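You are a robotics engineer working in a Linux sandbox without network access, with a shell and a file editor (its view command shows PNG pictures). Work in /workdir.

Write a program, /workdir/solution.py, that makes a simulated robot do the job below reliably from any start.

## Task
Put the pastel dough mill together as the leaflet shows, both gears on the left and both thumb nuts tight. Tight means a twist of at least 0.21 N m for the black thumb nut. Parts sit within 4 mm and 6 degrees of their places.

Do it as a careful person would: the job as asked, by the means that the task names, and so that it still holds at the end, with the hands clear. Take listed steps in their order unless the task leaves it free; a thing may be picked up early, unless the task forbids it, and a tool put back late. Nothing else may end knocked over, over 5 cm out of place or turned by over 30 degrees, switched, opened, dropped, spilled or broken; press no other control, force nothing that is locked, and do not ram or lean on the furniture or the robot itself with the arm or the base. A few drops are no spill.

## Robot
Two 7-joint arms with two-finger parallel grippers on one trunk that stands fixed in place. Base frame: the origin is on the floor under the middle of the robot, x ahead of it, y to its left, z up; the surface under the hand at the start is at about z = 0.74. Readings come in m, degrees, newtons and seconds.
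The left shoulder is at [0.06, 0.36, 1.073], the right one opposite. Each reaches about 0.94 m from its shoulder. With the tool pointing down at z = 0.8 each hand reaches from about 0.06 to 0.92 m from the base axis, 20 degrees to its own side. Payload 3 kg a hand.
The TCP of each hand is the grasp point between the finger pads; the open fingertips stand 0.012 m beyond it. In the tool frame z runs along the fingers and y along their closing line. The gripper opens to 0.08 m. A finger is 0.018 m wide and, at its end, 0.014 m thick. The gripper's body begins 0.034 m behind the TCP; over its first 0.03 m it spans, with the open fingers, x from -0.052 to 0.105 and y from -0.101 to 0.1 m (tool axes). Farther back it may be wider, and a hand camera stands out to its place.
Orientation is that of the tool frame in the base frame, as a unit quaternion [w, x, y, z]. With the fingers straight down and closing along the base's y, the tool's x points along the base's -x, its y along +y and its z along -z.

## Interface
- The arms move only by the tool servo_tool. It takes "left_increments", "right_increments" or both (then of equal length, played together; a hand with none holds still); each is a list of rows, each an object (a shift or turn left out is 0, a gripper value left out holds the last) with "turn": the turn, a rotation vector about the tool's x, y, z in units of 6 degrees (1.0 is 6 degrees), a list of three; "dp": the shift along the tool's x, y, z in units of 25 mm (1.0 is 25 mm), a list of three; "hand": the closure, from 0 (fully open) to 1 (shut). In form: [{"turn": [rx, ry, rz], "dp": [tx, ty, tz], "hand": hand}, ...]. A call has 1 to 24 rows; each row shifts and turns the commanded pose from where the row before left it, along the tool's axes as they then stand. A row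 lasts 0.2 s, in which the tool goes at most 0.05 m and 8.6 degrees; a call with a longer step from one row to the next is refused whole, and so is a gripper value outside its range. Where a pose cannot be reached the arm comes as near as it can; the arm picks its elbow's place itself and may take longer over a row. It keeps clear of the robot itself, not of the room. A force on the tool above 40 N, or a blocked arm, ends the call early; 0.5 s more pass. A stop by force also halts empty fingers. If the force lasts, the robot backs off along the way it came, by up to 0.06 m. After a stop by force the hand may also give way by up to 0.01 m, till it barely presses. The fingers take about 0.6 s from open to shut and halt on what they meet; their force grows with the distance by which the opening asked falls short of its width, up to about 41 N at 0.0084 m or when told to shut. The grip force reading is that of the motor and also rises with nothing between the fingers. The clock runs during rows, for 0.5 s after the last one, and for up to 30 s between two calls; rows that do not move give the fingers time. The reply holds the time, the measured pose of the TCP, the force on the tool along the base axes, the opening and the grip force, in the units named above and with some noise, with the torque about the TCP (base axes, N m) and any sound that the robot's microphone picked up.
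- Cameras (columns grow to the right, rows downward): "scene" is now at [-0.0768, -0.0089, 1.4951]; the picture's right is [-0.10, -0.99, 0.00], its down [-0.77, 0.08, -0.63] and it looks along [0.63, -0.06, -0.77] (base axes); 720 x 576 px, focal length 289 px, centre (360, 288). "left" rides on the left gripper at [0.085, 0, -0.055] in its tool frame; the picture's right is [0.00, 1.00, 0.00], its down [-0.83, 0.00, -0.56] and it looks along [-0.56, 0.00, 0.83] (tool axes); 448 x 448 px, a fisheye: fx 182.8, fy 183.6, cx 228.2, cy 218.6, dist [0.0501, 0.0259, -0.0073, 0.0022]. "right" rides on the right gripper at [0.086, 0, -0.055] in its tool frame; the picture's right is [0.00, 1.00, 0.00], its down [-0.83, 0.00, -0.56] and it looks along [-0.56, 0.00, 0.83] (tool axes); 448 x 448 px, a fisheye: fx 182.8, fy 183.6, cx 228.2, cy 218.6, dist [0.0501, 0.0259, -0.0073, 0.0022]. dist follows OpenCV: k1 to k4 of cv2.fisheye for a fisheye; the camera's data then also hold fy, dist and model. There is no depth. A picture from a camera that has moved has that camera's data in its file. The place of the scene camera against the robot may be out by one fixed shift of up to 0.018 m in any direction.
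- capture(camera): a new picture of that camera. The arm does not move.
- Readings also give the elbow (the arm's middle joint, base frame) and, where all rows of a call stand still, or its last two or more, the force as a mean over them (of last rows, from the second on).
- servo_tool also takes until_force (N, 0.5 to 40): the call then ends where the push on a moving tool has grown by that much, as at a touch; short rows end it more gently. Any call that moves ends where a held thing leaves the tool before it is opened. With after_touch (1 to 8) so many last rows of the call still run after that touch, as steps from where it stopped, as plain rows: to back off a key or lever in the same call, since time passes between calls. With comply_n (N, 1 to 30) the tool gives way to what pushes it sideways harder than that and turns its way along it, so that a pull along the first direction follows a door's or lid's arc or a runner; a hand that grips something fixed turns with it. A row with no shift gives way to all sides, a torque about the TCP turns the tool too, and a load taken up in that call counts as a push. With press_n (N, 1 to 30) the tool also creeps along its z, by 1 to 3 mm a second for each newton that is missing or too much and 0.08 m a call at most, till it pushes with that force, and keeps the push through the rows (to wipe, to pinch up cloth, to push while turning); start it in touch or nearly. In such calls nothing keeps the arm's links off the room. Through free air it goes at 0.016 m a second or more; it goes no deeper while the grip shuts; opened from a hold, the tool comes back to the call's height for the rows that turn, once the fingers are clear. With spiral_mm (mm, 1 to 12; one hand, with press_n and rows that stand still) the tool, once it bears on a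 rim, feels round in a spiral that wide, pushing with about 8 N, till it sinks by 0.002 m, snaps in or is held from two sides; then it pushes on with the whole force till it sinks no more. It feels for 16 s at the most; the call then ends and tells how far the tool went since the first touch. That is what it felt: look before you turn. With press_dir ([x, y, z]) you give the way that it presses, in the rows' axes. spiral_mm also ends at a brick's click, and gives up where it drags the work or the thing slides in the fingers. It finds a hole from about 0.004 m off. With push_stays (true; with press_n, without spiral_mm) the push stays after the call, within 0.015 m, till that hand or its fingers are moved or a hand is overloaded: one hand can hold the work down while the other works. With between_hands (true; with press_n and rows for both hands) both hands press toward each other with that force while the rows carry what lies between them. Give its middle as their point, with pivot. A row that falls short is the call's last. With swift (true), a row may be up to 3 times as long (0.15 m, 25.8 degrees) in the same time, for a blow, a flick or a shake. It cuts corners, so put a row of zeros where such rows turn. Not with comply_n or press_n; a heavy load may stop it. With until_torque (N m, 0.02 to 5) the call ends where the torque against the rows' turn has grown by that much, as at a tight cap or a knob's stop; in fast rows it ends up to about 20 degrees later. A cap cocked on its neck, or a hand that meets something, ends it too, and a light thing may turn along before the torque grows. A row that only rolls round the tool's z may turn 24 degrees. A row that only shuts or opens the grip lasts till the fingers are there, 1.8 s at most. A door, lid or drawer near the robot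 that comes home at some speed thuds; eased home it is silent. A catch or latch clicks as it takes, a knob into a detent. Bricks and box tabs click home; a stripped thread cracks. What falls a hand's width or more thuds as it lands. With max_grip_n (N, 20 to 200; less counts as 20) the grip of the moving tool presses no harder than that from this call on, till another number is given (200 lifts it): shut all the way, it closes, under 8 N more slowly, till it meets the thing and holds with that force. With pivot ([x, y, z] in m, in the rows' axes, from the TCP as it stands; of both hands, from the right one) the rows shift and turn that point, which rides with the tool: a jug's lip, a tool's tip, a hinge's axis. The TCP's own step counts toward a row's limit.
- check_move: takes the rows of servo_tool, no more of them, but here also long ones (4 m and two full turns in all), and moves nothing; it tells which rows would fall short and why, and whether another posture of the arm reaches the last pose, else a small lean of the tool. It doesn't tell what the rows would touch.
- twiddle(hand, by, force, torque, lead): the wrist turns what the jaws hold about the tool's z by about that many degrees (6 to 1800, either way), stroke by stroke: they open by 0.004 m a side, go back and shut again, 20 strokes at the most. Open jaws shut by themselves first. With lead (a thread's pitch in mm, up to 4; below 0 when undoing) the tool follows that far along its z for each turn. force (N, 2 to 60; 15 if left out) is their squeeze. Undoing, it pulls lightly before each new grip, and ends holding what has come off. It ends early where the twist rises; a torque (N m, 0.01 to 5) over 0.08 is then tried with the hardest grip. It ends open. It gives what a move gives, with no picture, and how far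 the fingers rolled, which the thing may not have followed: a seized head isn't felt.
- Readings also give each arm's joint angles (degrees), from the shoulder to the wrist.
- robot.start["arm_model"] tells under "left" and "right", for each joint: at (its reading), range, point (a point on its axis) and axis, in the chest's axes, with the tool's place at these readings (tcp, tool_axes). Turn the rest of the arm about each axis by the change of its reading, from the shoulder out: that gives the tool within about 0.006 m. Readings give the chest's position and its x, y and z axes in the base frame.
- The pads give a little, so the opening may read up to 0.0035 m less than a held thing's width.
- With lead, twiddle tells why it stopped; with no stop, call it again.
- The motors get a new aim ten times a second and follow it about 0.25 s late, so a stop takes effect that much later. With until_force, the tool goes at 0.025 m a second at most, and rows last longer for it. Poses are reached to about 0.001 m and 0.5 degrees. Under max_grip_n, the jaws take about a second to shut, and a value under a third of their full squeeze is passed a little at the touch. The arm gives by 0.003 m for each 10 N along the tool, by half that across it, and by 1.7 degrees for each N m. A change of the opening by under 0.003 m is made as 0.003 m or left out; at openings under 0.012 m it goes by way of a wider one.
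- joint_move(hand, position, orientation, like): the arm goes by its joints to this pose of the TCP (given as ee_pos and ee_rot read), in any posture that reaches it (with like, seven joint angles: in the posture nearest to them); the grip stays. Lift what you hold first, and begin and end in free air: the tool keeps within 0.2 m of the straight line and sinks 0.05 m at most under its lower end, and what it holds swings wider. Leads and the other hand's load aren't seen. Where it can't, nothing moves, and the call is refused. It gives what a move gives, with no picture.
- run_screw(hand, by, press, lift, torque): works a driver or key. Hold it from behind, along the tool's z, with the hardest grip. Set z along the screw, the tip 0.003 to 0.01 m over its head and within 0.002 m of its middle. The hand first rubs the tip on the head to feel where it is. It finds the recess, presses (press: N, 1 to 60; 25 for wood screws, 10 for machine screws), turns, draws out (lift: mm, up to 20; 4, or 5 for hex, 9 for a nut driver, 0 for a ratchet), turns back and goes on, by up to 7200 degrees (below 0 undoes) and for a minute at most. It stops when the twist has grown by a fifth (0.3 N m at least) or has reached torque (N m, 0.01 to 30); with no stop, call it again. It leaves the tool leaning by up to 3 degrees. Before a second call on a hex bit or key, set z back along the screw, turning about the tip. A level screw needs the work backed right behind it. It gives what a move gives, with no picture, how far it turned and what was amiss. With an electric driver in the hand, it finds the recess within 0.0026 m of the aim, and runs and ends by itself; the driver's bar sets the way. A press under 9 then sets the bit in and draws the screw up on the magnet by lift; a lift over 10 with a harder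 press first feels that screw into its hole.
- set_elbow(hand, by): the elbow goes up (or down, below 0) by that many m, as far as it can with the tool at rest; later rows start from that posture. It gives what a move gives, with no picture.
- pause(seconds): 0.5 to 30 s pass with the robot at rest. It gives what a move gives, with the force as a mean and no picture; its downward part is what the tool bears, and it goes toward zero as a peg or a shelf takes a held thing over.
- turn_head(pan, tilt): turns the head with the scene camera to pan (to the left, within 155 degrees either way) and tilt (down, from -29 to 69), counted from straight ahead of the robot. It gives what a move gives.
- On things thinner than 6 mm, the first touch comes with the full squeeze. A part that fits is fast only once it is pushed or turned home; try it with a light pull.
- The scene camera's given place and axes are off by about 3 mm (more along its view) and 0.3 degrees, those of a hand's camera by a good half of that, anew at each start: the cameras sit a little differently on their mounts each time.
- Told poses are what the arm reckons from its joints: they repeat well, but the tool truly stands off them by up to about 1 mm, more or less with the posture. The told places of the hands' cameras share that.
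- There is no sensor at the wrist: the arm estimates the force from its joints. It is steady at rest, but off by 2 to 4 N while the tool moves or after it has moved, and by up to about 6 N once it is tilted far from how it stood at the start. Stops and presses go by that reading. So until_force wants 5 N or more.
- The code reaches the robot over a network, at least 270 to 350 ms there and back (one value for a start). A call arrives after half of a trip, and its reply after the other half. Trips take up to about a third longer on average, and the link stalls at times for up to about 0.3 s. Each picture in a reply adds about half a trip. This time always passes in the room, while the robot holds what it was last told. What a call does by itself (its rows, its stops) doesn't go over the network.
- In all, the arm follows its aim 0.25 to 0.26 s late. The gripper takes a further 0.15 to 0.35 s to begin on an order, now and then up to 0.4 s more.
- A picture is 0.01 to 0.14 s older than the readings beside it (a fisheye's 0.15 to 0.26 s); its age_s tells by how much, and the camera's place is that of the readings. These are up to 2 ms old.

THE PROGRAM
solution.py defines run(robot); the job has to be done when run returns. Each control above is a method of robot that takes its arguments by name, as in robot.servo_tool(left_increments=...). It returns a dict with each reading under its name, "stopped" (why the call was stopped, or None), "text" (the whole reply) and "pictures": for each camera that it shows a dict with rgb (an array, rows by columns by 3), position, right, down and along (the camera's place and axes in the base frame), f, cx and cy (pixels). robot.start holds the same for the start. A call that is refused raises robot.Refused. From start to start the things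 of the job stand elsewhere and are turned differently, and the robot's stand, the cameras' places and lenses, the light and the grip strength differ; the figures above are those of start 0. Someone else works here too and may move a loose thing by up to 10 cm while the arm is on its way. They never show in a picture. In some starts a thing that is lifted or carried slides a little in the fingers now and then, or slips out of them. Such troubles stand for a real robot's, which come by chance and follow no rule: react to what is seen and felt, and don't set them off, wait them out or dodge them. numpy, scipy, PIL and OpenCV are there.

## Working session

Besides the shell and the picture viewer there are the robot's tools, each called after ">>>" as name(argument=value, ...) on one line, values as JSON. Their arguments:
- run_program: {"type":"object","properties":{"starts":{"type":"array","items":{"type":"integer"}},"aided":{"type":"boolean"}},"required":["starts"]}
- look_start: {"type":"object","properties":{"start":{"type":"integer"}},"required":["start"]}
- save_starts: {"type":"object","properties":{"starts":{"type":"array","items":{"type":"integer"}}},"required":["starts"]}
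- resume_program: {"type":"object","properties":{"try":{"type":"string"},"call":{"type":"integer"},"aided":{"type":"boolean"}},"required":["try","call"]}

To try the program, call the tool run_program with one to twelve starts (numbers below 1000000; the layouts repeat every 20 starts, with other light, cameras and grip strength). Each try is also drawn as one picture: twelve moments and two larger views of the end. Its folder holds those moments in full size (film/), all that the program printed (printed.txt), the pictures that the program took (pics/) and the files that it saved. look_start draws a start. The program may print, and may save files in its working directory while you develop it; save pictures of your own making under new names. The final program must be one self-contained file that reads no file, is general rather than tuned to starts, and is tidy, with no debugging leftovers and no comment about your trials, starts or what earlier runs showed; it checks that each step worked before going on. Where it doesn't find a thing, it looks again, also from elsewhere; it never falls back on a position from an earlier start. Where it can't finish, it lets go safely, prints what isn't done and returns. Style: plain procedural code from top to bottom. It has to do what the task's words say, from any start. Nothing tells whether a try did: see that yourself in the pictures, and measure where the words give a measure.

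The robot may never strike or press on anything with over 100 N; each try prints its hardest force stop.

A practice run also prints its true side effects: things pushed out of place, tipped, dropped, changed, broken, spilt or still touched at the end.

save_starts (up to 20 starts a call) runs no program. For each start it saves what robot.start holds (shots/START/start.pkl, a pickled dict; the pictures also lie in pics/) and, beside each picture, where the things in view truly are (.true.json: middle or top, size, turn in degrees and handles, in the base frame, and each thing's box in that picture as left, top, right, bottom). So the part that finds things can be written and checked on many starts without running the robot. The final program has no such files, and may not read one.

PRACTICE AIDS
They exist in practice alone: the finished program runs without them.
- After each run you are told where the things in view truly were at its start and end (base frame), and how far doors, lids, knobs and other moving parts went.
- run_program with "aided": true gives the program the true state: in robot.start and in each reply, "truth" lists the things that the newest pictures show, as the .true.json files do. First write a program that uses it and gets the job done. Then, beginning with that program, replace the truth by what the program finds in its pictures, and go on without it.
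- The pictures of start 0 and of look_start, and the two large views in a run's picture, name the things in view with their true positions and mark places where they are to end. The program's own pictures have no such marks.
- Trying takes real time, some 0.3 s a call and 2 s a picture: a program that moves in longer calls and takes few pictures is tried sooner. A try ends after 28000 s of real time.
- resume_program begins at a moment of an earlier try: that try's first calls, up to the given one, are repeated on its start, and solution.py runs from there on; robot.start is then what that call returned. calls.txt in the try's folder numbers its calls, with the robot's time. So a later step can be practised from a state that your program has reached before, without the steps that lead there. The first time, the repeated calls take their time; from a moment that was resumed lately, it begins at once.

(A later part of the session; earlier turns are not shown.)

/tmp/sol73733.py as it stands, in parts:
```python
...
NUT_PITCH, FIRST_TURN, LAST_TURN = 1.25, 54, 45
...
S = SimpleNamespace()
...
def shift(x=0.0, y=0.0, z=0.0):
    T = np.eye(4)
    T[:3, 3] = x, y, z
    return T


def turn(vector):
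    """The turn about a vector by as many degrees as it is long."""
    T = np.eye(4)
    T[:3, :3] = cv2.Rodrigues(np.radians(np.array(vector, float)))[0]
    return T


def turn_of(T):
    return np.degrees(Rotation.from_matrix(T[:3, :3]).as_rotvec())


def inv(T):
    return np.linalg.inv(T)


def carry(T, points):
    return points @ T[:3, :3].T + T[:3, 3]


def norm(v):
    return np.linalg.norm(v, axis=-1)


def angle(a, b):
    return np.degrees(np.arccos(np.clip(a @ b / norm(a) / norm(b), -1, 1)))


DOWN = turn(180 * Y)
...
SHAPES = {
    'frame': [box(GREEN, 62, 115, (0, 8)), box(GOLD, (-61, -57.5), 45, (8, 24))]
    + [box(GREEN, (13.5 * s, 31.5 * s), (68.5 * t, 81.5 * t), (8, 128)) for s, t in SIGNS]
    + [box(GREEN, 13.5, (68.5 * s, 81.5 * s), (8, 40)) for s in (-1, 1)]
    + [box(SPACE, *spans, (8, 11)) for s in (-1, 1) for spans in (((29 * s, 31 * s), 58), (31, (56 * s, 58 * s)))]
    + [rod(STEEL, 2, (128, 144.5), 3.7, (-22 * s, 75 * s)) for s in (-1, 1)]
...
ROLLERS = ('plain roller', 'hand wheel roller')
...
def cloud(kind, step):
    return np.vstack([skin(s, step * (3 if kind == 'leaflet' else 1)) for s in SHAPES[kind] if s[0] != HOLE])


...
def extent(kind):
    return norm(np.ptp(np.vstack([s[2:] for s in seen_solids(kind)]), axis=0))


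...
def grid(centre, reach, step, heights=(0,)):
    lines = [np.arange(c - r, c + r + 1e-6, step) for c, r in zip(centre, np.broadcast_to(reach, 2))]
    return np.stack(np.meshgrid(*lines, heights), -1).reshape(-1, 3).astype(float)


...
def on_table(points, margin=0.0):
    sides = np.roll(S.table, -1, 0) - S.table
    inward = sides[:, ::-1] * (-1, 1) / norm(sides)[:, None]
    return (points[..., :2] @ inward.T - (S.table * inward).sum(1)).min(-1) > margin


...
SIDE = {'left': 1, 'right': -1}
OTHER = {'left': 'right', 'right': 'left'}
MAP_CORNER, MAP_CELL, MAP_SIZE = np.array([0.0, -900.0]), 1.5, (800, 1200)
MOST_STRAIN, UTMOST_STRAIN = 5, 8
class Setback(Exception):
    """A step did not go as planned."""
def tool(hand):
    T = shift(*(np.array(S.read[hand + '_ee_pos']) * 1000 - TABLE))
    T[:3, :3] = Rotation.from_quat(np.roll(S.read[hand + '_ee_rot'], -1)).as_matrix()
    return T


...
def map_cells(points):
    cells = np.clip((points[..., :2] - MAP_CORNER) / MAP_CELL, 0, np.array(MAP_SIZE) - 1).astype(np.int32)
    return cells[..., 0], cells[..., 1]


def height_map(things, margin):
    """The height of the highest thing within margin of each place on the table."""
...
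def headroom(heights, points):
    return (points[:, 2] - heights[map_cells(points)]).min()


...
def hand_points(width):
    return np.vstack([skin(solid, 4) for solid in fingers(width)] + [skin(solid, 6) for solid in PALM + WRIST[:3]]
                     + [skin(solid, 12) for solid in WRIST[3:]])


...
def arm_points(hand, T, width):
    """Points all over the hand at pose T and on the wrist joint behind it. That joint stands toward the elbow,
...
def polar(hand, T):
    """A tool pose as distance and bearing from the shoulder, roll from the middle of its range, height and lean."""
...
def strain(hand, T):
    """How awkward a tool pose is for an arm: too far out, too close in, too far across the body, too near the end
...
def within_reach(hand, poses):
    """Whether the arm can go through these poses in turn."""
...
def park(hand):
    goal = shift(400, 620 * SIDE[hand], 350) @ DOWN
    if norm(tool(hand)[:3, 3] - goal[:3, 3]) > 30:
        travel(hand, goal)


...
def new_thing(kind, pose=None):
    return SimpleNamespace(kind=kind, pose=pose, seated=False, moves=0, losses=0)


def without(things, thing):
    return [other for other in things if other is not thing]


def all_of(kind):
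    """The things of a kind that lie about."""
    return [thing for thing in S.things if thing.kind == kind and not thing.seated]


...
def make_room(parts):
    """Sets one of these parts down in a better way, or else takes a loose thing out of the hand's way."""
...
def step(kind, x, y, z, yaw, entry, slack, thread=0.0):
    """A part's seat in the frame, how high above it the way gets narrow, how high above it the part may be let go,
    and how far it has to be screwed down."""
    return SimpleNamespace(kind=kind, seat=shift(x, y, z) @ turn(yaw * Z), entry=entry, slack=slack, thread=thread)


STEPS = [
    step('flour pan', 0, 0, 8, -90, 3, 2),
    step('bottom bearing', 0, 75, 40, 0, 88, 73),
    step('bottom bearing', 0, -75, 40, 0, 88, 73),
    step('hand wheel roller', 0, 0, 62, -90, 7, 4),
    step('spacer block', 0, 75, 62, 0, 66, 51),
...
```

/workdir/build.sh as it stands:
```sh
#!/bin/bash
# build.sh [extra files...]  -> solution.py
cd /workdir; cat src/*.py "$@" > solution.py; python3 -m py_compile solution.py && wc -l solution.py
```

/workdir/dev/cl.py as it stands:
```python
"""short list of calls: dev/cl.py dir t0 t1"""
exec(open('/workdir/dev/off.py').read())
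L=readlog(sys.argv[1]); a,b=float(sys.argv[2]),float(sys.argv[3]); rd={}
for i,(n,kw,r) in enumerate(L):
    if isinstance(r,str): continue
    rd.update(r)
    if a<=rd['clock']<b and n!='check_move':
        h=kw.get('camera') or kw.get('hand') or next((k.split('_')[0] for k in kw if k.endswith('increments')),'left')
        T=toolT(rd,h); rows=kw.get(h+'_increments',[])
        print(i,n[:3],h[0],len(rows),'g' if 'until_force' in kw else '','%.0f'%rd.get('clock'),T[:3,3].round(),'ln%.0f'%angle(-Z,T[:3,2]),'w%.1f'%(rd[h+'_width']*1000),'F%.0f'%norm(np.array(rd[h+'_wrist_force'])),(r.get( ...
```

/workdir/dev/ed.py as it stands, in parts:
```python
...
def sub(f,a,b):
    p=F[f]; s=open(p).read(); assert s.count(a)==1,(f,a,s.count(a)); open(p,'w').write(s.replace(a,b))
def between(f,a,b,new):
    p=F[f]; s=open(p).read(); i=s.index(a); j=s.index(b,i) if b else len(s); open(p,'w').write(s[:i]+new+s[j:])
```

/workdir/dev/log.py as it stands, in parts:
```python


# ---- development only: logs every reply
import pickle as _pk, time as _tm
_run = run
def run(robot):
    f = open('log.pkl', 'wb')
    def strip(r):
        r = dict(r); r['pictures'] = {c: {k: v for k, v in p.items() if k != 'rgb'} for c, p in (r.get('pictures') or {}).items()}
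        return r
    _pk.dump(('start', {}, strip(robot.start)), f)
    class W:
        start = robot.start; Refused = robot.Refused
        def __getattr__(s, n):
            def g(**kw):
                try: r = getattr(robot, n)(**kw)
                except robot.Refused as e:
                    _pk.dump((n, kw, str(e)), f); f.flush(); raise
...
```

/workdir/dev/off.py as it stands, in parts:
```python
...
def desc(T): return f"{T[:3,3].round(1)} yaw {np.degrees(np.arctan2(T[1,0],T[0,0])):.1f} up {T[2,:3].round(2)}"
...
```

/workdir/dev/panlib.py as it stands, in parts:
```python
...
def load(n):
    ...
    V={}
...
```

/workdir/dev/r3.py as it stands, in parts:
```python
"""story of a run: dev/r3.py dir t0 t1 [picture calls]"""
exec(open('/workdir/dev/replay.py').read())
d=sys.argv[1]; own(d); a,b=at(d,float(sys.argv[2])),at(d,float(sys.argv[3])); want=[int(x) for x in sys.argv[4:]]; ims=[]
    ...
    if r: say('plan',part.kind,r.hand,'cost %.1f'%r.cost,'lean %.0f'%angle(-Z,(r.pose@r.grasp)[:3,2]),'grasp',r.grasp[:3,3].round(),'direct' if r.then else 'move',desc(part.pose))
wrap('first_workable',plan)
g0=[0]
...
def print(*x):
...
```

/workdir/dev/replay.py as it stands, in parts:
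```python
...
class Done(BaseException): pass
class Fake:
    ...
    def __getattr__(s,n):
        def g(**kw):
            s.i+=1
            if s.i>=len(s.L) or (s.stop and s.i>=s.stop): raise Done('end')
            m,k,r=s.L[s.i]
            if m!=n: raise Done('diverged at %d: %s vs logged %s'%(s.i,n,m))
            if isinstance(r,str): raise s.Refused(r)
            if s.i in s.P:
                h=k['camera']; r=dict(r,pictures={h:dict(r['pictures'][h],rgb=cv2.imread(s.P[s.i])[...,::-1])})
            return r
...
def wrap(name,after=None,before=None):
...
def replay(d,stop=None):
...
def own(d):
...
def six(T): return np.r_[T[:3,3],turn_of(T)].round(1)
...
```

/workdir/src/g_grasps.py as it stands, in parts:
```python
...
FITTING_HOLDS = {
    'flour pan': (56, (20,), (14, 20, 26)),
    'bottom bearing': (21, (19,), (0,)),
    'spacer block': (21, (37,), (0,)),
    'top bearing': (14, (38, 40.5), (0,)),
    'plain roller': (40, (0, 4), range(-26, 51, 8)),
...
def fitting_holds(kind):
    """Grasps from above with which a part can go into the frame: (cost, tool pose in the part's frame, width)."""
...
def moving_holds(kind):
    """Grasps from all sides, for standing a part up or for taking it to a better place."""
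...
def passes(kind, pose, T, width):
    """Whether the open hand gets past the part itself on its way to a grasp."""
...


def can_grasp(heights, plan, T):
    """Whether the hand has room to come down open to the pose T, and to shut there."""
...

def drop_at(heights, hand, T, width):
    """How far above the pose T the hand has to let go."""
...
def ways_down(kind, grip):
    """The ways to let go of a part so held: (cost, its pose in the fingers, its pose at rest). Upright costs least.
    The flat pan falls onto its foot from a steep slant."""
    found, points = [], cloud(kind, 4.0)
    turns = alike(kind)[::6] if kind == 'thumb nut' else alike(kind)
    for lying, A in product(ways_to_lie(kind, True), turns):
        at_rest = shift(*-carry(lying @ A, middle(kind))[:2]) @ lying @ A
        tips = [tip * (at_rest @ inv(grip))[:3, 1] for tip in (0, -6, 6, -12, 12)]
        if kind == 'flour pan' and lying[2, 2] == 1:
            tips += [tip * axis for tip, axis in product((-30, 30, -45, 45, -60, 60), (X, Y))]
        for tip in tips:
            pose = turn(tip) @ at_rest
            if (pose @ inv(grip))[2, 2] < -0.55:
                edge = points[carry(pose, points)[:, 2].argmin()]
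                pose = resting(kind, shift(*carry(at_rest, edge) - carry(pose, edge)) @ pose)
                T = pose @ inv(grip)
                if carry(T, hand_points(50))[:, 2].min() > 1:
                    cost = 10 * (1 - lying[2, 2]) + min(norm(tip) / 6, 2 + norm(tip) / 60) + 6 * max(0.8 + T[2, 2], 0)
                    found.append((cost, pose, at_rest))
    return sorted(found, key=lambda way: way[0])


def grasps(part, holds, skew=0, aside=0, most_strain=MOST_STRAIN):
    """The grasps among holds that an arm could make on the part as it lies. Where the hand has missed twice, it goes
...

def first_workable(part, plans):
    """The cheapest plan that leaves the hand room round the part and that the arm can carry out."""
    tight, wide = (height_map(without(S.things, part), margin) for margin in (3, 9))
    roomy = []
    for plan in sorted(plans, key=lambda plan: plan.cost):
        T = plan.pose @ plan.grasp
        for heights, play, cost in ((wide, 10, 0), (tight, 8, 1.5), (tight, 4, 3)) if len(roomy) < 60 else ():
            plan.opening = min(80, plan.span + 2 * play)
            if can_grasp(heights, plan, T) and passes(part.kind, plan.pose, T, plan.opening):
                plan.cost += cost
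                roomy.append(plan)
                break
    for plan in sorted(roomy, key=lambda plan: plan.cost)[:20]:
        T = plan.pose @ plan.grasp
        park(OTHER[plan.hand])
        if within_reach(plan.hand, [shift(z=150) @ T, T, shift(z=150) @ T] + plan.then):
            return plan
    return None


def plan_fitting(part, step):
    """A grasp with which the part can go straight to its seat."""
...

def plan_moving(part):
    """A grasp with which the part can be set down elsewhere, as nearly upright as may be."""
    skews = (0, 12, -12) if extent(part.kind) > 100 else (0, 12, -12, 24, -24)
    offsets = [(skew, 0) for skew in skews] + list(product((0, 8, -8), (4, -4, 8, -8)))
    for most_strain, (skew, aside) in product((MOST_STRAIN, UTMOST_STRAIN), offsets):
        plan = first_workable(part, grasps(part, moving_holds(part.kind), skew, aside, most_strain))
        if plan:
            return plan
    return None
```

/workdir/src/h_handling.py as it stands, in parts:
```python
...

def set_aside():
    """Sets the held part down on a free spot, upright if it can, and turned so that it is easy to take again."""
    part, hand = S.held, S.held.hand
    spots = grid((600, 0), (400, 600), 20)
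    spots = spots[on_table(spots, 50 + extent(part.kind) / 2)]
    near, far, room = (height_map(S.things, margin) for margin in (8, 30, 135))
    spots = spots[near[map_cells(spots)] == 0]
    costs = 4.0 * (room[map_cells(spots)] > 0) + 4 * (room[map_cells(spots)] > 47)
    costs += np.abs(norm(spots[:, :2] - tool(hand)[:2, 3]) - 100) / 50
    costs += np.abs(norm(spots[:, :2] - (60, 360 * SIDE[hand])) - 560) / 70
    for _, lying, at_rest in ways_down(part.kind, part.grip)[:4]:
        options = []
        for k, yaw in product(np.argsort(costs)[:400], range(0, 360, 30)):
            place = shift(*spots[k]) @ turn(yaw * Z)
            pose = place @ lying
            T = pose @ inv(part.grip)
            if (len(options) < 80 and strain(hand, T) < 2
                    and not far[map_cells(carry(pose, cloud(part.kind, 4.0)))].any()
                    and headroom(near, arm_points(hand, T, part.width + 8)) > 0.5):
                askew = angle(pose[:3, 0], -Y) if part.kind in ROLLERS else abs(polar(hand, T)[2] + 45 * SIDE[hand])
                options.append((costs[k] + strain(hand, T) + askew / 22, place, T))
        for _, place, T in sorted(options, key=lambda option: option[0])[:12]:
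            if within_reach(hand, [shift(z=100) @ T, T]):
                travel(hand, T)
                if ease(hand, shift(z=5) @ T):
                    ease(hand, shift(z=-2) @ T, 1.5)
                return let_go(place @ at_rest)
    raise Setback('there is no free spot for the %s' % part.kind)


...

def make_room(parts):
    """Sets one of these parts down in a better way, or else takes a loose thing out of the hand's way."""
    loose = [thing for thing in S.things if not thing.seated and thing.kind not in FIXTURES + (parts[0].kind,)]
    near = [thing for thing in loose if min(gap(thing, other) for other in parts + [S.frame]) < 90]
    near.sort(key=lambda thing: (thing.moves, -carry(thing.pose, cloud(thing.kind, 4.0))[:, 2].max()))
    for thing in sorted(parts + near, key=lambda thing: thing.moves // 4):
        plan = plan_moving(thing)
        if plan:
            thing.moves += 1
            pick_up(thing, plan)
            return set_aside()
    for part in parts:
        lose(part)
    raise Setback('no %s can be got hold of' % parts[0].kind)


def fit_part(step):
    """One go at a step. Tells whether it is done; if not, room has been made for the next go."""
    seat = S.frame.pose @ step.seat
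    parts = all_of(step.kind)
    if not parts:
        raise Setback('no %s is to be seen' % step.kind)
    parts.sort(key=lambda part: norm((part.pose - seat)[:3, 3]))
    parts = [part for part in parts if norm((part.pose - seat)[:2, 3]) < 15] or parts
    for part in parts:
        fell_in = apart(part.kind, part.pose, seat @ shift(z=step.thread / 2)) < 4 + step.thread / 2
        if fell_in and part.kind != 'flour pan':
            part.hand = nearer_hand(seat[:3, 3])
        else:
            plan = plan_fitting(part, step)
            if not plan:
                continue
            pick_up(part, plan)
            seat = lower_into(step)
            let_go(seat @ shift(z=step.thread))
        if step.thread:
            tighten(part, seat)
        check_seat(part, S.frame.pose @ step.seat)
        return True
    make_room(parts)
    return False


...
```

View /tmp/o.png

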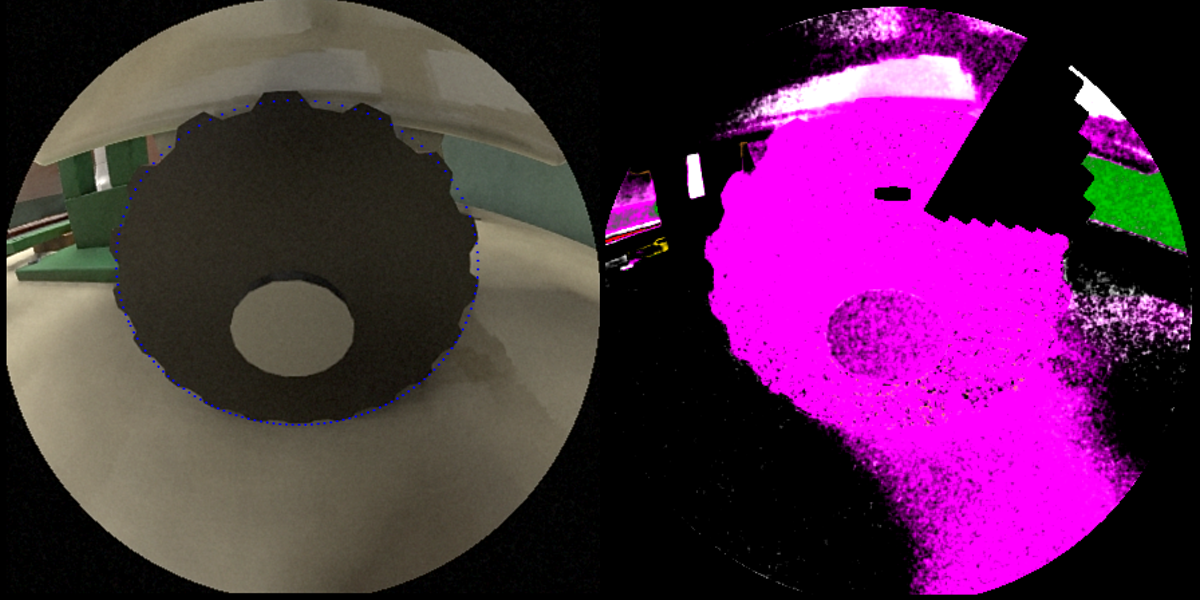

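```bash
cd /workdir && cat > /tmp/e3.py <<'EOF'
exec(open('/workdir/dev/ed.py').read())
sub('g','''    The flat pan falls onto its foot from a steep slant."""''','''    The flat pan falls onto its foot from a steep slant. Where the fingertips stand out below, it has to fall a bit."""''')
sub('g','''                if carry(T, hand_points(50))[:, 2].min() > 1:
                    cost = 10 * (1 - lying[2, 2]) + min(norm(tip) / 6, 2 + norm(tip) / 60) + 6 * max(0.8 + T[2, 2], 0)
                    found.append((cost, pose, at_rest))
''','''                lowest = carry(T, hand_points(50))[:, 2].min()
                fall = 0 if lowest > 1 else 3.5 - lowest
                cost = 10 * (1 - lying[2, 2]) + min(norm(tip) / 6, 2 + norm(tip) / 60) + 6 * max(0.8 + T[2, 2], 0)
                if fall < 14:
                    found.append((cost + (fall and 25 + fall), shift(z=fall) @ pose, at_rest))
''')
between('g','def first_workable(part, plans):','def plan_moving(part):','''def with_room(part, plans, others):
    """The cheapest of these plans that leave the hand room between the part and the other things."""
    tight, wide = (height_map(others, margin) for margin in (3, 9))
    roomy = []
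    for plan in sorted(plans, key=lambda plan: plan.cost):
        T = plan.pose @ plan.grasp
        for heights, play, cost in ((wide, 10, 0), (tight, 8, 1.5), (tight, 4, 3)) if len(roomy) < 60 else ():
            plan.opening = min(80, plan.span + 2 * play)
            if can_grasp(heights, plan, T) and passes(part.kind, plan.pose, T, plan.opening):
                plan.cost += cost
                roomy.append(plan)
                break
    return sorted(roomy, key=lambda plan: plan.cost)[:20]


def first_in_reach(plans):
    """The first of these plans that the arm can carry out."""
    for plan in plans:
        T = plan.pose @ plan.grasp
        park(OTHER[plan.hand])
        if within_reach(plan.hand, [shift(z=150) @ T, T, shift(z=150) @ T] + plan.then):
            return plan
    return None


def fitting_plans(part, step, removed=None):
    """The grasps with which the part could go straight to its seat, as things lie or with one of them removed."""
    others = without(without(S.things, part), removed)
    tight, wide = (height_map(others, margin) for margin in (2, 6))
    drops, plans = {}, []
    for plan in grasps(part, fitting_holds(part.kind)):
        T, key = S.frame.pose @ step.seat @ shift(z=step.thread) @ plan.hold, (plan.hand, id(plan.hold))
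        if key not in drops:
            drops[key] = [drop_at(heights, plan.hand, T, plan.width) for heights in (tight, wide)]
        drop, wary_drop = drops[key]
        effort = max(strain(plan.hand, T @ turn(roll * Z)) for roll in {0, FIRST_TURN * bool(step.thread)})
        if drop < step.slack - 1 and effort < MOST_STRAIN:
            plan.cost += effort + 2 * (wary_drop > step.slack)
            plan.then = [shift(z=max(drop, 190 - T[2, 3])) @ T, shift(z=drop) @ T]
            plans.append(plan)
    return with_room(part, plans, others)


''')
sub('g','''        plan = first_workable(part, grasps(part, moving_holds(part.kind), skew, aside, most_strain))
''','''        plans = grasps(part, moving_holds(part.kind), skew, aside, most_strain)
        plan = first_in_reach(with_room(part, plans, without(S.things, part)))
''')
sub('h','''def make_room(parts):
    """Sets one of these parts down in a better way, or else takes a loose thing out of the hand's way."""''','''def make_room(parts, step):
    """Sets one of these parts down in a better way, or else takes a loose thing out of the hand's way."""''')
sub('h','''    for thing in sorted(parts + near, key=lambda thing: thing.moves // 4):
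''','''    stuck = [part for part in parts if part.moves and not fitting_plans(part, step)]
    in_the_way = [thing for thing, part in product(near, stuck) if fitting_plans(part, step, thing)]
    for thing in sorted(in_the_way + parts + near, key=lambda thing: thing.moves // 4):
''')
sub('h','plan = plan_fitting(part, step)','plan = first_in_reach(fitting_plans(part, step))')
sub('h','    make_room(parts)\n','    make_room(parts, step)\n')
EOF
cat dev/ed.py; python3 /tmp/e3.py; grep -n "def plan_moving" -B3 -A3 src/g_grasps.py; awk 'length>120{print FILENAME": "FNR}' src/*.py; grep -ln "plan_fitting\|first_workable" dev/*.py
cat > /tmp/t1.py <<'EOF'
exec(open('/workdir/dev/off.py').read())
for k in SHAPES:
    if k in FITTING_HOLDS:
        t=time.time(); H=moving_holds(k); n=sum(not ways_down(k,inv(h[1])) for h in fitting_holds(k)); n2=sum(ways_down(k,inv(h[1]))[0][0]>25 for h in fitting_holds(k) if ways_down(k,inv(h[1])))
        print(k,len(H),sum(h[0]<25 for h in H),'%.0fs'%(time.time()-t),'fitting',len(fitting_holds(k)),'no way down',n,'fall',n2)
EOF
python3 /tmp/t1.py
```

```text
import glob,os
F={os.path.basename(p)[0]:p for p in glob.glob('/workdir/src/*.py')}
def sub(f,a,b):
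    p=F[f]; s=open(p).read(); assert s.count(a)==1,(f,a,s.count(a)); open(p,'w').write(s.replace(a,b))
def between(f,a,b,new):
    p=F[f]; s=open(p).read(); i=s.index(a); j=s.index(b,i) if b else len(s); open(p,'w').write(s[:i]+new+s[j:])
183-    return with_room(part, plans, others)
184-
185-
186:def plan_moving(part):
187-    """A grasp with which the part can be set down elsewhere, as nearly upright as may be."""
188-    skews = (0, 12, -12) if extent(part.kind) > 100 else (0, 12, -12, 24, -24)
189-    offsets = [(skew, 0) for skew in skews] + list(product((0, 8, -8), (4, -4, 8, -8)))
dev/mc.py
dev/mcpan.py
dev/r3.py
dev/t7.py
flour pan 2418 2418 40s fitting 42 no way down 0 fall 0
bottom bearing 1080 954 4s fitting 14 no way down 0 fall 0
spacer block 1080 1050 6s fitting 14 no way down 0 fall 0
top bearing 1504 1308 10s fitting 168 no way down 0 fall 0
plain roller 239 239 5s fitting 195 no way down 0 fall 0
hand wheel roller 191 191 8s fitting 159 no way down 0 fall 0
top plate 584 584 6s fitting 138 no way down 0 fall 0
thumb nut 360 328 2s fitting 2 no way down 0 fall 0
```

```bash
cd /workdir && sed -i "s/wrap('first_workable',plan)/wrap('first_workable' if 'first_workable' in globals() else 'with_room',(plan if 'first_workable' in globals() else lambda r,part,*k: plan(r[0] if r else None,part)))/" dev/r3.py && cat > /tmp/r8.py <<'EOF'
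exec(open('/workdir/dev/replay.py').read())
d=sys.argv[1]; own(d)
def sa():
    if S.held.kind=='top plate':
        p=S.held
        pickle.dump(dict(things=[(t.kind,t.pose) for t in S.things],table=S.table,grip=p.grip,hand=p.hand,width=p.width,read={k:v for k,v in S.read.items() if k!='pictures'}),open('/tmp/s20_plate.pkl','wb'))
        print(p.hand,six(inv(p.grip)@DOWN),[round(w[0],1) for w in ways_down(p.kind,p.grip)],S.table, len(S.barred)); raise Done('ok')
wrap('set_aside',None,sa)
replay(d)
EOF
timeout 570 python3 /tmp/r8.py runs/040_start20 2>&1 | cut -c1-160 | tail -8
```

```text
 [ 800.  640.]
 [ 750.  645.]
 [ 345.  645.]
 [ 315.  640.]
 [ 310. -740.]
 [ 360. -745.]
 [ 940. -745.]] 0
ok
```

```bash
cd /workdir && cat > /tmp/t2.py <<'EOF'
exec(open('/workdir/dev/off.py').read())
def six(T): return np.r_[T[:3,3],turn_of(T)].round(1)
def state(f):
    d=pickle.load(open(f,'rb')); S.things=[new_thing(k,T) for k,T in d['things']]; S.frame=S.things[0]; S.table=d['table']; S.read=d['read']; S.mishap=True; S.held=None; S.missing=[]; return d
d=state('/tmp/s20_plate.pkl'); print(d['hand'],six(inv(d['grip'])@DOWN),[round(w[0],1) for w in ways_down('top plate',d['grip'])])
p=new_thing('top plate'); p.hand,p.grip,p.width=d['hand'],d['grip'],d['width']; S.held=p
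within_reach=lambda h,P:True
def travel(h,T): print('travel',six(T@DOWN))
ease=lambda *a:True
def let_go(T): print('let go',desc(T))
try: set_aside()
except Setback as e: print(e)
state('/tmp/s20_81.pkl'); pan=all_of('flour pan')[0]; pan.moves=1; park=lambda h:0
def pick_up(t,plan): print('pick',t.kind,plan.hand,six(plan.grasp@DOWN))
set_aside=lambda:0
t=time.time(); make_room([pan],STEPS[0]); print(time.time()-t)
EOF
python3 /tmp/t2.py
```

```text
left [  0.1   0.2  15.4   0.    0.3 179.9] [np.float64(0.0), np.float64(0.0), np.float64(1.0), np.float64(1.0), np.float64(1.0), np.float64(1.0), np.float64(2.0), np.float64(2.0), np.float64(2.0), np.float64(2.0)]
there is no free spot for the top plate
pick hand wheel roller right [-20.   0.   0.   0. -24.   0.]
8.654919147491455
```

```bash
cd /workdir && cat > /tmp/t3.py <<'EOF'
exec(open('/tmp/t2.py').read().split("within_reach=")[0])
part,hand=p,p.hand
spots = grid((600, 0), (400, 600), 20)
spots = spots[on_table(spots, 50 + extent(part.kind) / 2)]
near, far, room = (height_map(S.things, margin) for margin in (8, 30, 135))
print(len(spots)); spots = spots[near[map_cells(spots)] == 0]; print(len(spots),spots.min(0),spots.max(0))
_,lying,at=ways_down(part.kind,part.grip)[0]
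im=np.zeros(MAP_SIZE+(3,),np.uint8); im[far>0]=90; im[near>0]=200
n=0
for s in spots:
    a=b=c=0
    for yaw in range(0,360,30):
        pose=shift(*s)@turn(yaw*Z)@lying; T=pose@inv(part.grip)
        x=not far[map_cells(carry(pose, cloud(part.kind, 4.0)))].any()
        y=x and strain(hand,T)<2
        z=y and headroom(near, arm_points(hand, T, part.width + 8)) > 0.5
        a|=x;b|=y;c|=z
    i,j=map_cells(s); cv2.circle(im,(int(j),int(i)),4,(0,255,0) if c else (0,255,255) if b else (255,0,0) if a else (0,0,255),-1)
cv2.polylines(im,[np.array(map_cells(S.table)).T[:,::-1].astype(np.int32)],True,(255,255,255))
cv2.imwrite('/tmp/o.png',im[::-1,::-1][100:650,100:1150])
EOF
python3 /tmp/t3.py
```

```text
left [  0.1   0.2  15.4   0.    0.3 179.9] [np.float64(0.0), np.float64(0.0), np.float64(1.0), np.float64(1.0), np.float64(1.0), np.float64(1.0), np.float64(2.0), np.float64(2.0), np.float64(2.0), np.float64(2.0)]
1015
719 [ 460. -580.    0.] [860. 480.   0.]
```

View /tmp/o.png

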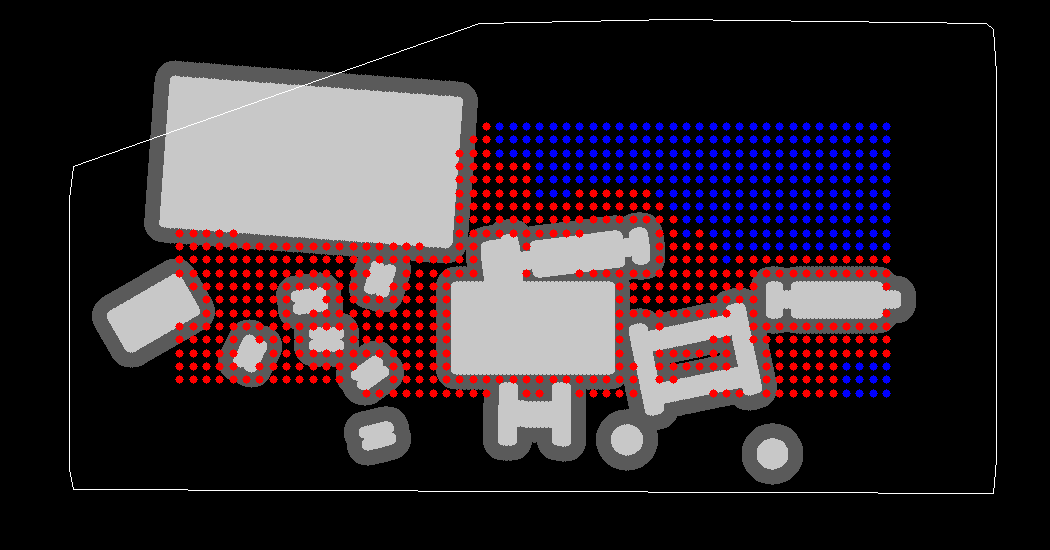

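```bash
cd /workdir && cat > /tmp/e4.py <<'EOF'
exec(open('/workdir/dev/ed.py').read())
between('h','def set_aside():','def aim_at_seat','''def free_places(part, lying, cramped):
    """Places for the held part lying thus, the handiest first. Where the table is cramped, places nearer to its edge,
    nearer to other things and harder for the arm will do."""
    edge, spare, most_strain = (50, 10, MOST_STRAIN) if cramped else (50 + extent(part.kind) / 2, 30, 2)
    near, far, room = (height_map(S.things, margin) for margin in (8, spare, 135))
    hand, spots, options = part.hand, grid((600, 0), (400, 600), 20), []
    spots = spots[on_table(spots, edge) & (near[map_cells(spots)] == 0)]
    costs = 4.0 * (room[map_cells(spots)] > 0) + 4 * (room[map_cells(spots)] > 47)
    costs += np.abs(norm(spots[:, :2] - tool(hand)[:2, 3]) - 100) / 50
    costs += np.abs(norm(spots[:, :2] - (60, 360 * SIDE[hand])) - 560) / 70
    for k, yaw in product(np.argsort(costs)[:800 if cramped else 400], range(0, 360, 30)):
        place = shift(*spots[k]) @ turn(yaw * Z)
        pose = place @ lying
        T, points = pose @ inv(part.grip), carry(pose, cloud(part.kind, 4.0))
        if (len(options) < 80 and strain(hand, T) < most_strain and not far[map_cells(points)].any()
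                and on_table(points, 25).all() and headroom(near, arm_points(hand, T, part.width + 8)) > 0.5):
            askew = angle(pose[:3, 0], -Y) if part.kind in ROLLERS else abs(polar(hand, T)[2] + 45 * SIDE[hand])
            options.append((costs[k] + strain(hand, T) + askew / 22, place))
    return [place for _, place in sorted(options, key=lambda option: option[0])[:12]]


def set_aside():
    """Sets the held part down on a free spot, upright if it can, and turned so that it is easy to take again."""
    part, hand = S.held, S.held.hand
    for cramped, (_, lying, at_rest) in product((False, True), ways_down(part.kind, part.grip)[:4]):
        for place in free_places(part, lying, cramped):
            T = place @ lying @ inv(part.grip)
            if within_reach(hand, [shift(z=100) @ T, T]):
                travel(hand, T)
                if ease(hand, shift(z=5) @ T):
                    ease(hand, shift(z=-2) @ T, 1.5)
                return let_go(place @ at_rest)
    raise Setback('there is no free spot for the %s' % part.kind)


''')
EOF
python3 /tmp/e4.py; time python3 /tmp/t2.py; awk 'length>120{print FILENAME": "FNR}' src/*.py
python3 dev/cl.py runs/040_start27 170 182 | cut -c1-100; python3 dev/cl.py runs/040_start26 172 184 | cut -c1-100;  python3 dev/cl.py runs/040_start28 408 420 | cut -c1-100; python3 dev/cl.py runs/040_start28 462 476 | cut -c1-140
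```

```text
left [  0.1   0.2  15.4   0.    0.3 179.9] [np.float64(0.0), np.float64(0.0), np.float64(1.0), np.float64(1.0), np.float64(1.0), np.float64(1.0), np.float64(2.0), np.float64(2.0), np.float64(2.0), np.float64(2.0)]
travel [439.8 320.1  15.4   0.1  -0.1 -90.1]
let go [440. 320.   0.] yaw 90.0 up [0. 0. 1.]
pick hand wheel roller right [-20.   0.   0.   0. -24.   0.]
8.016990661621094
65 ser l 15  174 [574. 164. 192.] ln0 w59.4 F2  
66 ser l 1  175 [574. 164. 200.] ln0 w59.4 F4  
67 ser l 17  179 [577. 144. 190.] ln0 w59.4 F3  
68 cap l 0  179 [577. 144. 190.] ln0 w59.4 F3  
64 ser l 23  177 [657.  71. 192.] ln0 w59.6 F1  
65 ser l 1  178 [657.  71. 200.] ln0 w59.6 F2  
66 ser l 17  182 [658.  56. 191.] ln0 w59.6 F2  
67 cap l 0  182 [658.  56. 191.] ln0 w59.6 F2  
151 ser l 2  409 [608.  63.  61.] ln0 w55.5 F2  
152 ser l 6  411 [607.  63. 180.] ln0 w55.5 F2  
153 ser l 8  413 [608.  62. 180.] ln23 w59.6 F2  
154 ser l 1  414 [608.  63. 199.] ln23 w59.6 F3  
155 ser l 17  419 [606.  46. 190.] ln0 w59.6 F1  
156 cap l 0  419 [606.  46. 190.] ln0 w59.6 F1  
169 ser l 3 g 462 [567.  61.  44.] ln5 w18.1 F2  
170 ser l 3 g 464 [567.  61.  39.] ln5 w18.1 F2  
171 ser l 1  465 [567.  61.  39.] ln5 w2.2 F2  
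172 cap l 0  465 [567.  61.  39.] ln5 w2.2 F2  
174 ser l 24  471 [575.  86. 198.] ln5 w0.0 F1 eft hand): the held thing left the tool; the commanded  thud
175 ser l 1  472 [575.  87. 198.] ln5 w8.1 F2  
176 ser l 1  473 [575.  87. 200.] ln5 w8.1 F2  
real	0m17.459s
user	0m17.360s
sys	0m0.096s
```

```bash
cd /workdir && printf 'def run(robot):\n    robot.pause(seconds=1)\n' > solution.py
```

```text
(no output)
```

>>> resume_program(try="runs/040_start27", call=68)

```text
start 27: the program ran to its end; ended at 181 s after 1 calls; force stops 0; side effects: none; picture: runs/041_start27/film.png
truly, at the start (base frame, m): flour pan middle [0.574, 0.37, 0.751], turned 100.0 degrees; bottom bearing middle [0.557, 0.214, 0.751], turned 99.0 degrees; bottom bearing middle [0.511, 0.265, 0.751], turned -175.0 degrees; hand wheel roller middle [0.646, -0.269, 0.78], turned -106.0 degrees; spacer block middle [0.485, 0.367, 0.761], turned 150.0 degrees; spacer block middle [0.626, 0.211, 0.761], turned -103.0 degrees; plain roller middle [0.576, -0.225, 0.78], turned -106.0 degrees; top bearing middle [0.365, 0.237, 0.761], turned 103.0 degrees; top bearing middle [0.422, 0.219, 0.761], turned -140.0 degrees; top plate middle [0.424, 0.086, 0.758], turned -85.0 degrees; black thumb nut middle [0.47, -0.094, 0.752], turned 169.0 degrees; black thumb nut middle [0.432, -0.211, 0.752], turned -148.0 degrees; roller rest middle [0.613, -0.242, 0.761], turned -106.0 degrees; leaflet middle [0.809, 0.326, 0.873], turned -90.0 degrees; wooden rest middle [0.424, 0.086, 0.747], turned -85.0 degrees
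truly, at the end (base frame, m): flour pan middle [0.614, 0.195, 0.769], turned -178.0 degrees; bottom bearing middle [0.557, 0.214, 0.751], turned 99.0 degrees; bottom bearing middle [0.511, 0.265, 0.751], turned -175.0 degrees; hand wheel roller middle [0.646, -0.269, 0.78], turned -106.0 degrees; spacer block middle [0.485, 0.367, 0.761], turned 150.0 degrees; plain roller middle [0.576, -0.225, 0.78], turned -106.0 degrees; top bearing middle [0.365, 0.237, 0.761], turned 103.0 degrees; top bearing middle [0.422, 0.219, 0.761], turned -140.0 degrees; top plate middle [0.424, 0.086, 0.758], turned -85.0 degrees; black thumb nut middle [0.47, -0.094, 0.752], turned 169.0 degrees; black thumb nut middle [0.432, -0.211, 0.752], turned -148.0 degrees; wooden rest middle [0.424, 0.086, 0.747], turned -85.0 degrees; leaflet middle [0.809, 0.326, 0.873], turned -90.0 degrees; roller rest middle [0.613, -0.242, 0.761], turned -106.0 degrees
```

>>> resume_program(try="runs/040_start26", call=67)

```text
start 26: the program ran to its end; ended at 185 s after 1 calls; force stops 0; side effects: none; picture: runs/042_start26/film.png
truly, at the start (base frame, m): flour pan middle [0.524, 0.367, 0.751], turned 61.0 degrees; bottom bearing middle [0.787, 0.058, 0.751], turned -36.0 degrees; bottom bearing middle [0.519, 0.27, 0.751], turned 133.0 degrees; hand wheel roller middle [0.682, -0.239, 0.78], turned -55.0 degrees; spacer block middle [0.605, 0.212, 0.761], turned 173.0 degrees; spacer block middle [0.448, 0.02, 0.761], turned -112.0 degrees; plain roller middle [0.602, -0.265, 0.78], turned -55.0 degrees; top bearing middle [0.649, 0.378, 0.761], turned -170.0 degrees; top bearing middle [0.636, 0.281, 0.761], turned -68.0 degrees; top plate middle [0.525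, 0.05, 0.758], turned -90.0 degrees; black thumb nut middle [0.487, -0.193, 0.752], turned -178.0 degrees; black thumb nut middle [0.471, -0.299, 0.752], turned -115.0 degrees; roller rest middle [0.639, -0.248, 0.761], turned -55.0 degrees; wooden rest middle [0.525, 0.05, 0.747], turned -90.0 degrees
truly, at the end (base frame, m): flour pan middle [0.789, -0.03, 0.751], turned 151.0 degrees; bottom bearing middle [0.787, 0.058, 0.751], turned -36.0 degrees; bottom bearing middle [0.519, 0.269, 0.751], turned 133.0 degrees; hand wheel roller middle [0.682, -0.239, 0.78], turned -55.0 degrees; spacer block middle [0.605, 0.212, 0.761], turned 173.0 degrees; spacer block middle [0.448, 0.02, 0.761], turned -112.0 degrees; plain roller middle [0.602, -0.265, 0.78], turned -55.0 degrees; top bearing middle [0.649, 0.378, 0.761], turned -170.0 degrees; top bearing middle [0.636, 0.281, 0.761], turned -68.0 degrees; top plate middle [0.525, 0.05, 0.758], turned -90.0 degrees; black thumb nut middle [0.487, -0.193, 0.752], turned -178.0 degrees; black thumb nut middle [0.471, -0.299, 0.752], turned -115.0 degrees; wooden rest middle [0.525, 0.05, 0.747], turned -90.0 degrees; roller rest middle [0.639, -0.248, 0.761], turned -55.0 degrees; leaflet middle [0.91, 0.318, 0.873], turned -86.0 degrees
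```

>>> resume_program(try="runs/040_start28", call=156)

```text
start 28: the program ran to its end; ended at 421 s after 1 calls; force stops 0; side effects: ps pan was dropped, not set down; picture: runs/043_start28/film.png
truly, at the start (base frame, m): flour pan middle [0.736, 0.403, 0.751], turned -37.0 degrees; bottom bearing middle [0.616, 0.481, 0.751], turned 93.0 degrees; bottom bearing middle [0.738, -0.03, 0.751], turned 34.0 degrees; hand wheel roller middle [0.712, -0.195, 0.78], turned -83.0 degrees; spacer block middle [0.411, 0.235, 0.761], turned 51.0 degrees; spacer block middle [0.59, 0.225, 0.761], turned -147.0 degrees; plain roller middle [0.629, -0.182, 0.78], turned -83.0 degrees; top bearing middle [0.66, 0.228, 0.761], turned -53.0 degrees; top bearing middle [0.427, 0.334, 0.761], turned -80.0 degrees; top plate middle [0.439, 0.024, 0.758], turned -80.0 degrees; black thumb nut middle [0.511, -0.149, 0.752], turned 81.0 degrees; black thumb nut middle [0.458, -0.239, 0.752], turned 72.0 degrees; roller rest middle [0.67, -0.184, 0.761], turned -83.0 degrees; wooden rest middle [0.439, 0.024, 0.747], turned -80.0 degrees
truly, at the end (base frame, m): flour pan middle [0.596, 0.047, 0.764], turned -78.0 degrees; bottom bearing middle [0.616, 0.481, 0.751], turned 93.0 degrees; bottom bearing middle [0.738, -0.03, 0.751], turned 34.0 degrees; hand wheel roller middle [0.712, -0.195, 0.78], turned -83.0 degrees; spacer block middle [0.411, 0.235, 0.761], turned 51.0 degrees; spacer block middle [0.59, 0.225, 0.761], turned -147.0 degrees; plain roller middle [0.629, -0.182, 0.78], turned -83.0 degrees; top bearing middle [0.66, 0.228, 0.761], turned -53.0 degrees; top bearing middle [0.427, 0.334, 0.761], turned -80.0 degrees; top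 plate middle [0.439, 0.024, 0.758], turned -80.0 degrees; black thumb nut middle [0.511, -0.149, 0.752], turned 81.0 degrees; black thumb nut middle [0.458, -0.239, 0.752], turned 72.0 degrees; wooden rest middle [0.439, 0.024, 0.747], turned -80.0 degrees; roller rest middle [0.67, -0.184, 0.761], turned -83.0 degrees; leaflet middle [0.937, 0.263, 0.873], turned -96.0 degrees
```

```bash
cd /workdir; cat solution.py; python3 dev/cl.py runs/040_start28 355 372 | cut -c1-100; echo;  python3 dev/cl.py runs/040_start27 514 532 | cut -c1-100
```

```text
def run(robot):
    robot.pause(seconds=1)
128 ser l 1  357 [620. 351.  20.] ln0 w55.5 F2  
129 cap l 0  357 [620. 351.  20.] ln0 w55.5 F2  
130 ser l 20  362 [607.  63. 191.] ln0 w55.5 F2  
131 ser l 6  364 [607.  63. 181.] ln0 w59.6 F1  thud
132 ser l 1  366 [607.  64. 199.] ln0 w59.6 F2  
133 ser l 17  370 [607.  49. 191.] ln0 w59.6 F1  
134 cap l 0  370 [607.  49. 191.] ln0 w59.6 F1  

176 ser l 2 g 514 [577. 504.  21.] ln0 w76.6 F1  
177 ser l 1  516 [577. 504.  21.] ln1 w55.4 F2  
178 cap l 0  516 [577. 504.  21.] ln1 w55.4 F2  
179 ser l 24  522 [578. 112. 191.] ln0 w55.4 F3  
180 ser l 3  524 [558.  62. 191.] ln0 w55.4 F4  
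181 ser l 10  526 [558.  63. 162.] ln0 w59.4 F2  
182 ser l 2  528 [558.  63. 200.] ln0 w59.4 F3  
183 ser l 15  531 [626. 211. 191.] ln0 w59.4 F3  
184 cap l 0  531 [626. 211. 191.] ln0 w59.4 F3  
```

>>> resume_program(try="runs/040_start27", call=178)

```text
start 27: the program ran to its end; ended at 518 s after 1 calls; force stops 0; side effects: ps pan is still touched; picture: runs/044_start27/film.png
truly, at the start (base frame, m): flour pan middle [0.574, 0.37, 0.751], turned 100.0 degrees; bottom bearing middle [0.557, 0.214, 0.751], turned 99.0 degrees; bottom bearing middle [0.511, 0.265, 0.751], turned -175.0 degrees; hand wheel roller middle [0.646, -0.269, 0.78], turned -106.0 degrees; spacer block middle [0.485, 0.367, 0.761], turned 150.0 degrees; spacer block middle [0.626, 0.211, 0.761], turned -103.0 degrees; plain roller middle [0.576, -0.225, 0.78], turned -106.0 degrees; top bearing middle [0.365, 0.237, 0.761], turned 103.0 degrees; top bearing middle [0.422, 0.219, 0.761], turned -140.0 degrees; top plate middle [0.424, 0.086, 0.758], turned -85.0 degrees; black thumb nut middle [0.47, -0.094, 0.752], turned 169.0 degrees; black thumb nut middle [0.432, -0.211, 0.752], turned -148.0 degrees; roller rest middle [0.613, -0.242, 0.761], turned -106.0 degrees; leaflet middle [0.809, 0.326, 0.873], turned -90.0 degrees; wooden rest middle [0.424, 0.086, 0.747], turned -85.0 degrees
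truly, at the end (base frame, m): flour pan middle [0.577, 0.489, 0.751], turned 90.0 degrees; bottom bearing middle [0.553, 0.23, 0.751], turned 109.0 degrees; bottom bearing middle [0.511, 0.265, 0.751], turned -175.0 degrees; hand wheel roller middle [0.646, -0.269, 0.78], turned -106.0 degrees; spacer block middle [0.485, 0.367, 0.761], turned 150.0 degrees; spacer block middle [0.622, 0.257, 0.751], turned 149.0 degrees; plain roller middle [0.576, -0.225, 0.78], turned -106.0 degrees; top bearing middle [0.365, 0.237, 0.761], turned 103.0 degrees; top bearing middle [0.422, 0.219, 0.761], turned -140.0 degrees; top plate middle [0.424, 0.086, 0.758], turned -85.0 degrees; black thumb nut middle [0.47, -0.094, 0.752], turned 169.0 degrees; black thumb nut middle [0.432, -0.211, 0.752], turned -148.0 degrees; leaflet middle [0.809, 0.326, 0.873], turned -90.0 degrees; wooden rest middle [0.424, 0.086, 0.747], turned -85.0 degrees
```

>>> resume_program(try="runs/040_start28", call=129)

```text
start 28: the program ran to its end; ended at 359 s after 1 calls; force stops 0; side effects: ps pan is still touched; picture: runs/045_start28/film.png
truly, at the start (base frame, m): flour pan middle [0.736, 0.403, 0.751], turned -37.0 degrees; bottom bearing middle [0.616, 0.481, 0.751], turned 93.0 degrees; bottom bearing middle [0.738, -0.03, 0.751], turned 34.0 degrees; hand wheel roller middle [0.712, -0.195, 0.78], turned -83.0 degrees; spacer block middle [0.411, 0.235, 0.761], turned 51.0 degrees; spacer block middle [0.59, 0.225, 0.761], turned -147.0 degrees; plain roller middle [0.629, -0.182, 0.78], turned -83.0 degrees; top bearing middle [0.66, 0.228, 0.761], turned -53.0 degrees; top bearing middle [0.427, 0.334, 0.761], turned -80.0 degrees; top plate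 middle [0.439, 0.024, 0.758], turned -80.0 degrees; black thumb nut middle [0.511, -0.149, 0.752], turned 81.0 degrees; black thumb nut middle [0.458, -0.239, 0.752], turned 72.0 degrees; roller rest middle [0.67, -0.184, 0.761], turned -83.0 degrees; wooden rest middle [0.439, 0.024, 0.747], turned -80.0 degrees
truly, at the end (base frame, m): flour pan middle [0.621, 0.339, 0.751], turned -90.0 degrees; bottom bearing middle [0.616, 0.481, 0.751], turned 93.0 degrees; bottom bearing middle [0.738, -0.03, 0.751], turned 34.0 degrees; hand wheel roller middle [0.712, -0.195, 0.78], turned -83.0 degrees; spacer block middle [0.411, 0.235, 0.761], turned 51.0 degrees; spacer block middle [0.59, 0.225, 0.761], turned -147.0 degrees; plain roller middle [0.629, -0.182, 0.78], turned -83.0 degrees; top bearing middle [0.66, 0.228, 0.761], turned -53.0 degrees; top bearing middle [0.427, 0.334, 0.761], turned -80.0 degrees; top plate middle [0.439, 0.024, 0.758], turned -80.0 degrees; black thumb nut middle [0.511, -0.149, 0.752], turned 81.0 degrees; black thumb nut middle [0.458, -0.239, 0.752], turned 72.0 degrees; leaflet middle [0.937, 0.263, 0.873], turned -96.0 degrees; wooden rest middle [0.439, 0.024, 0.747], turned -80.0 degrees
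```

```bash
cd /workdir && ./build.sh && cp solution.py old/solution_046.py && cp -r src old/src_046 && python3 -m pyflakes solution.py 2>&1 | head
```

```text
1601 solution.py
python3.13: No module named pyflakes
```

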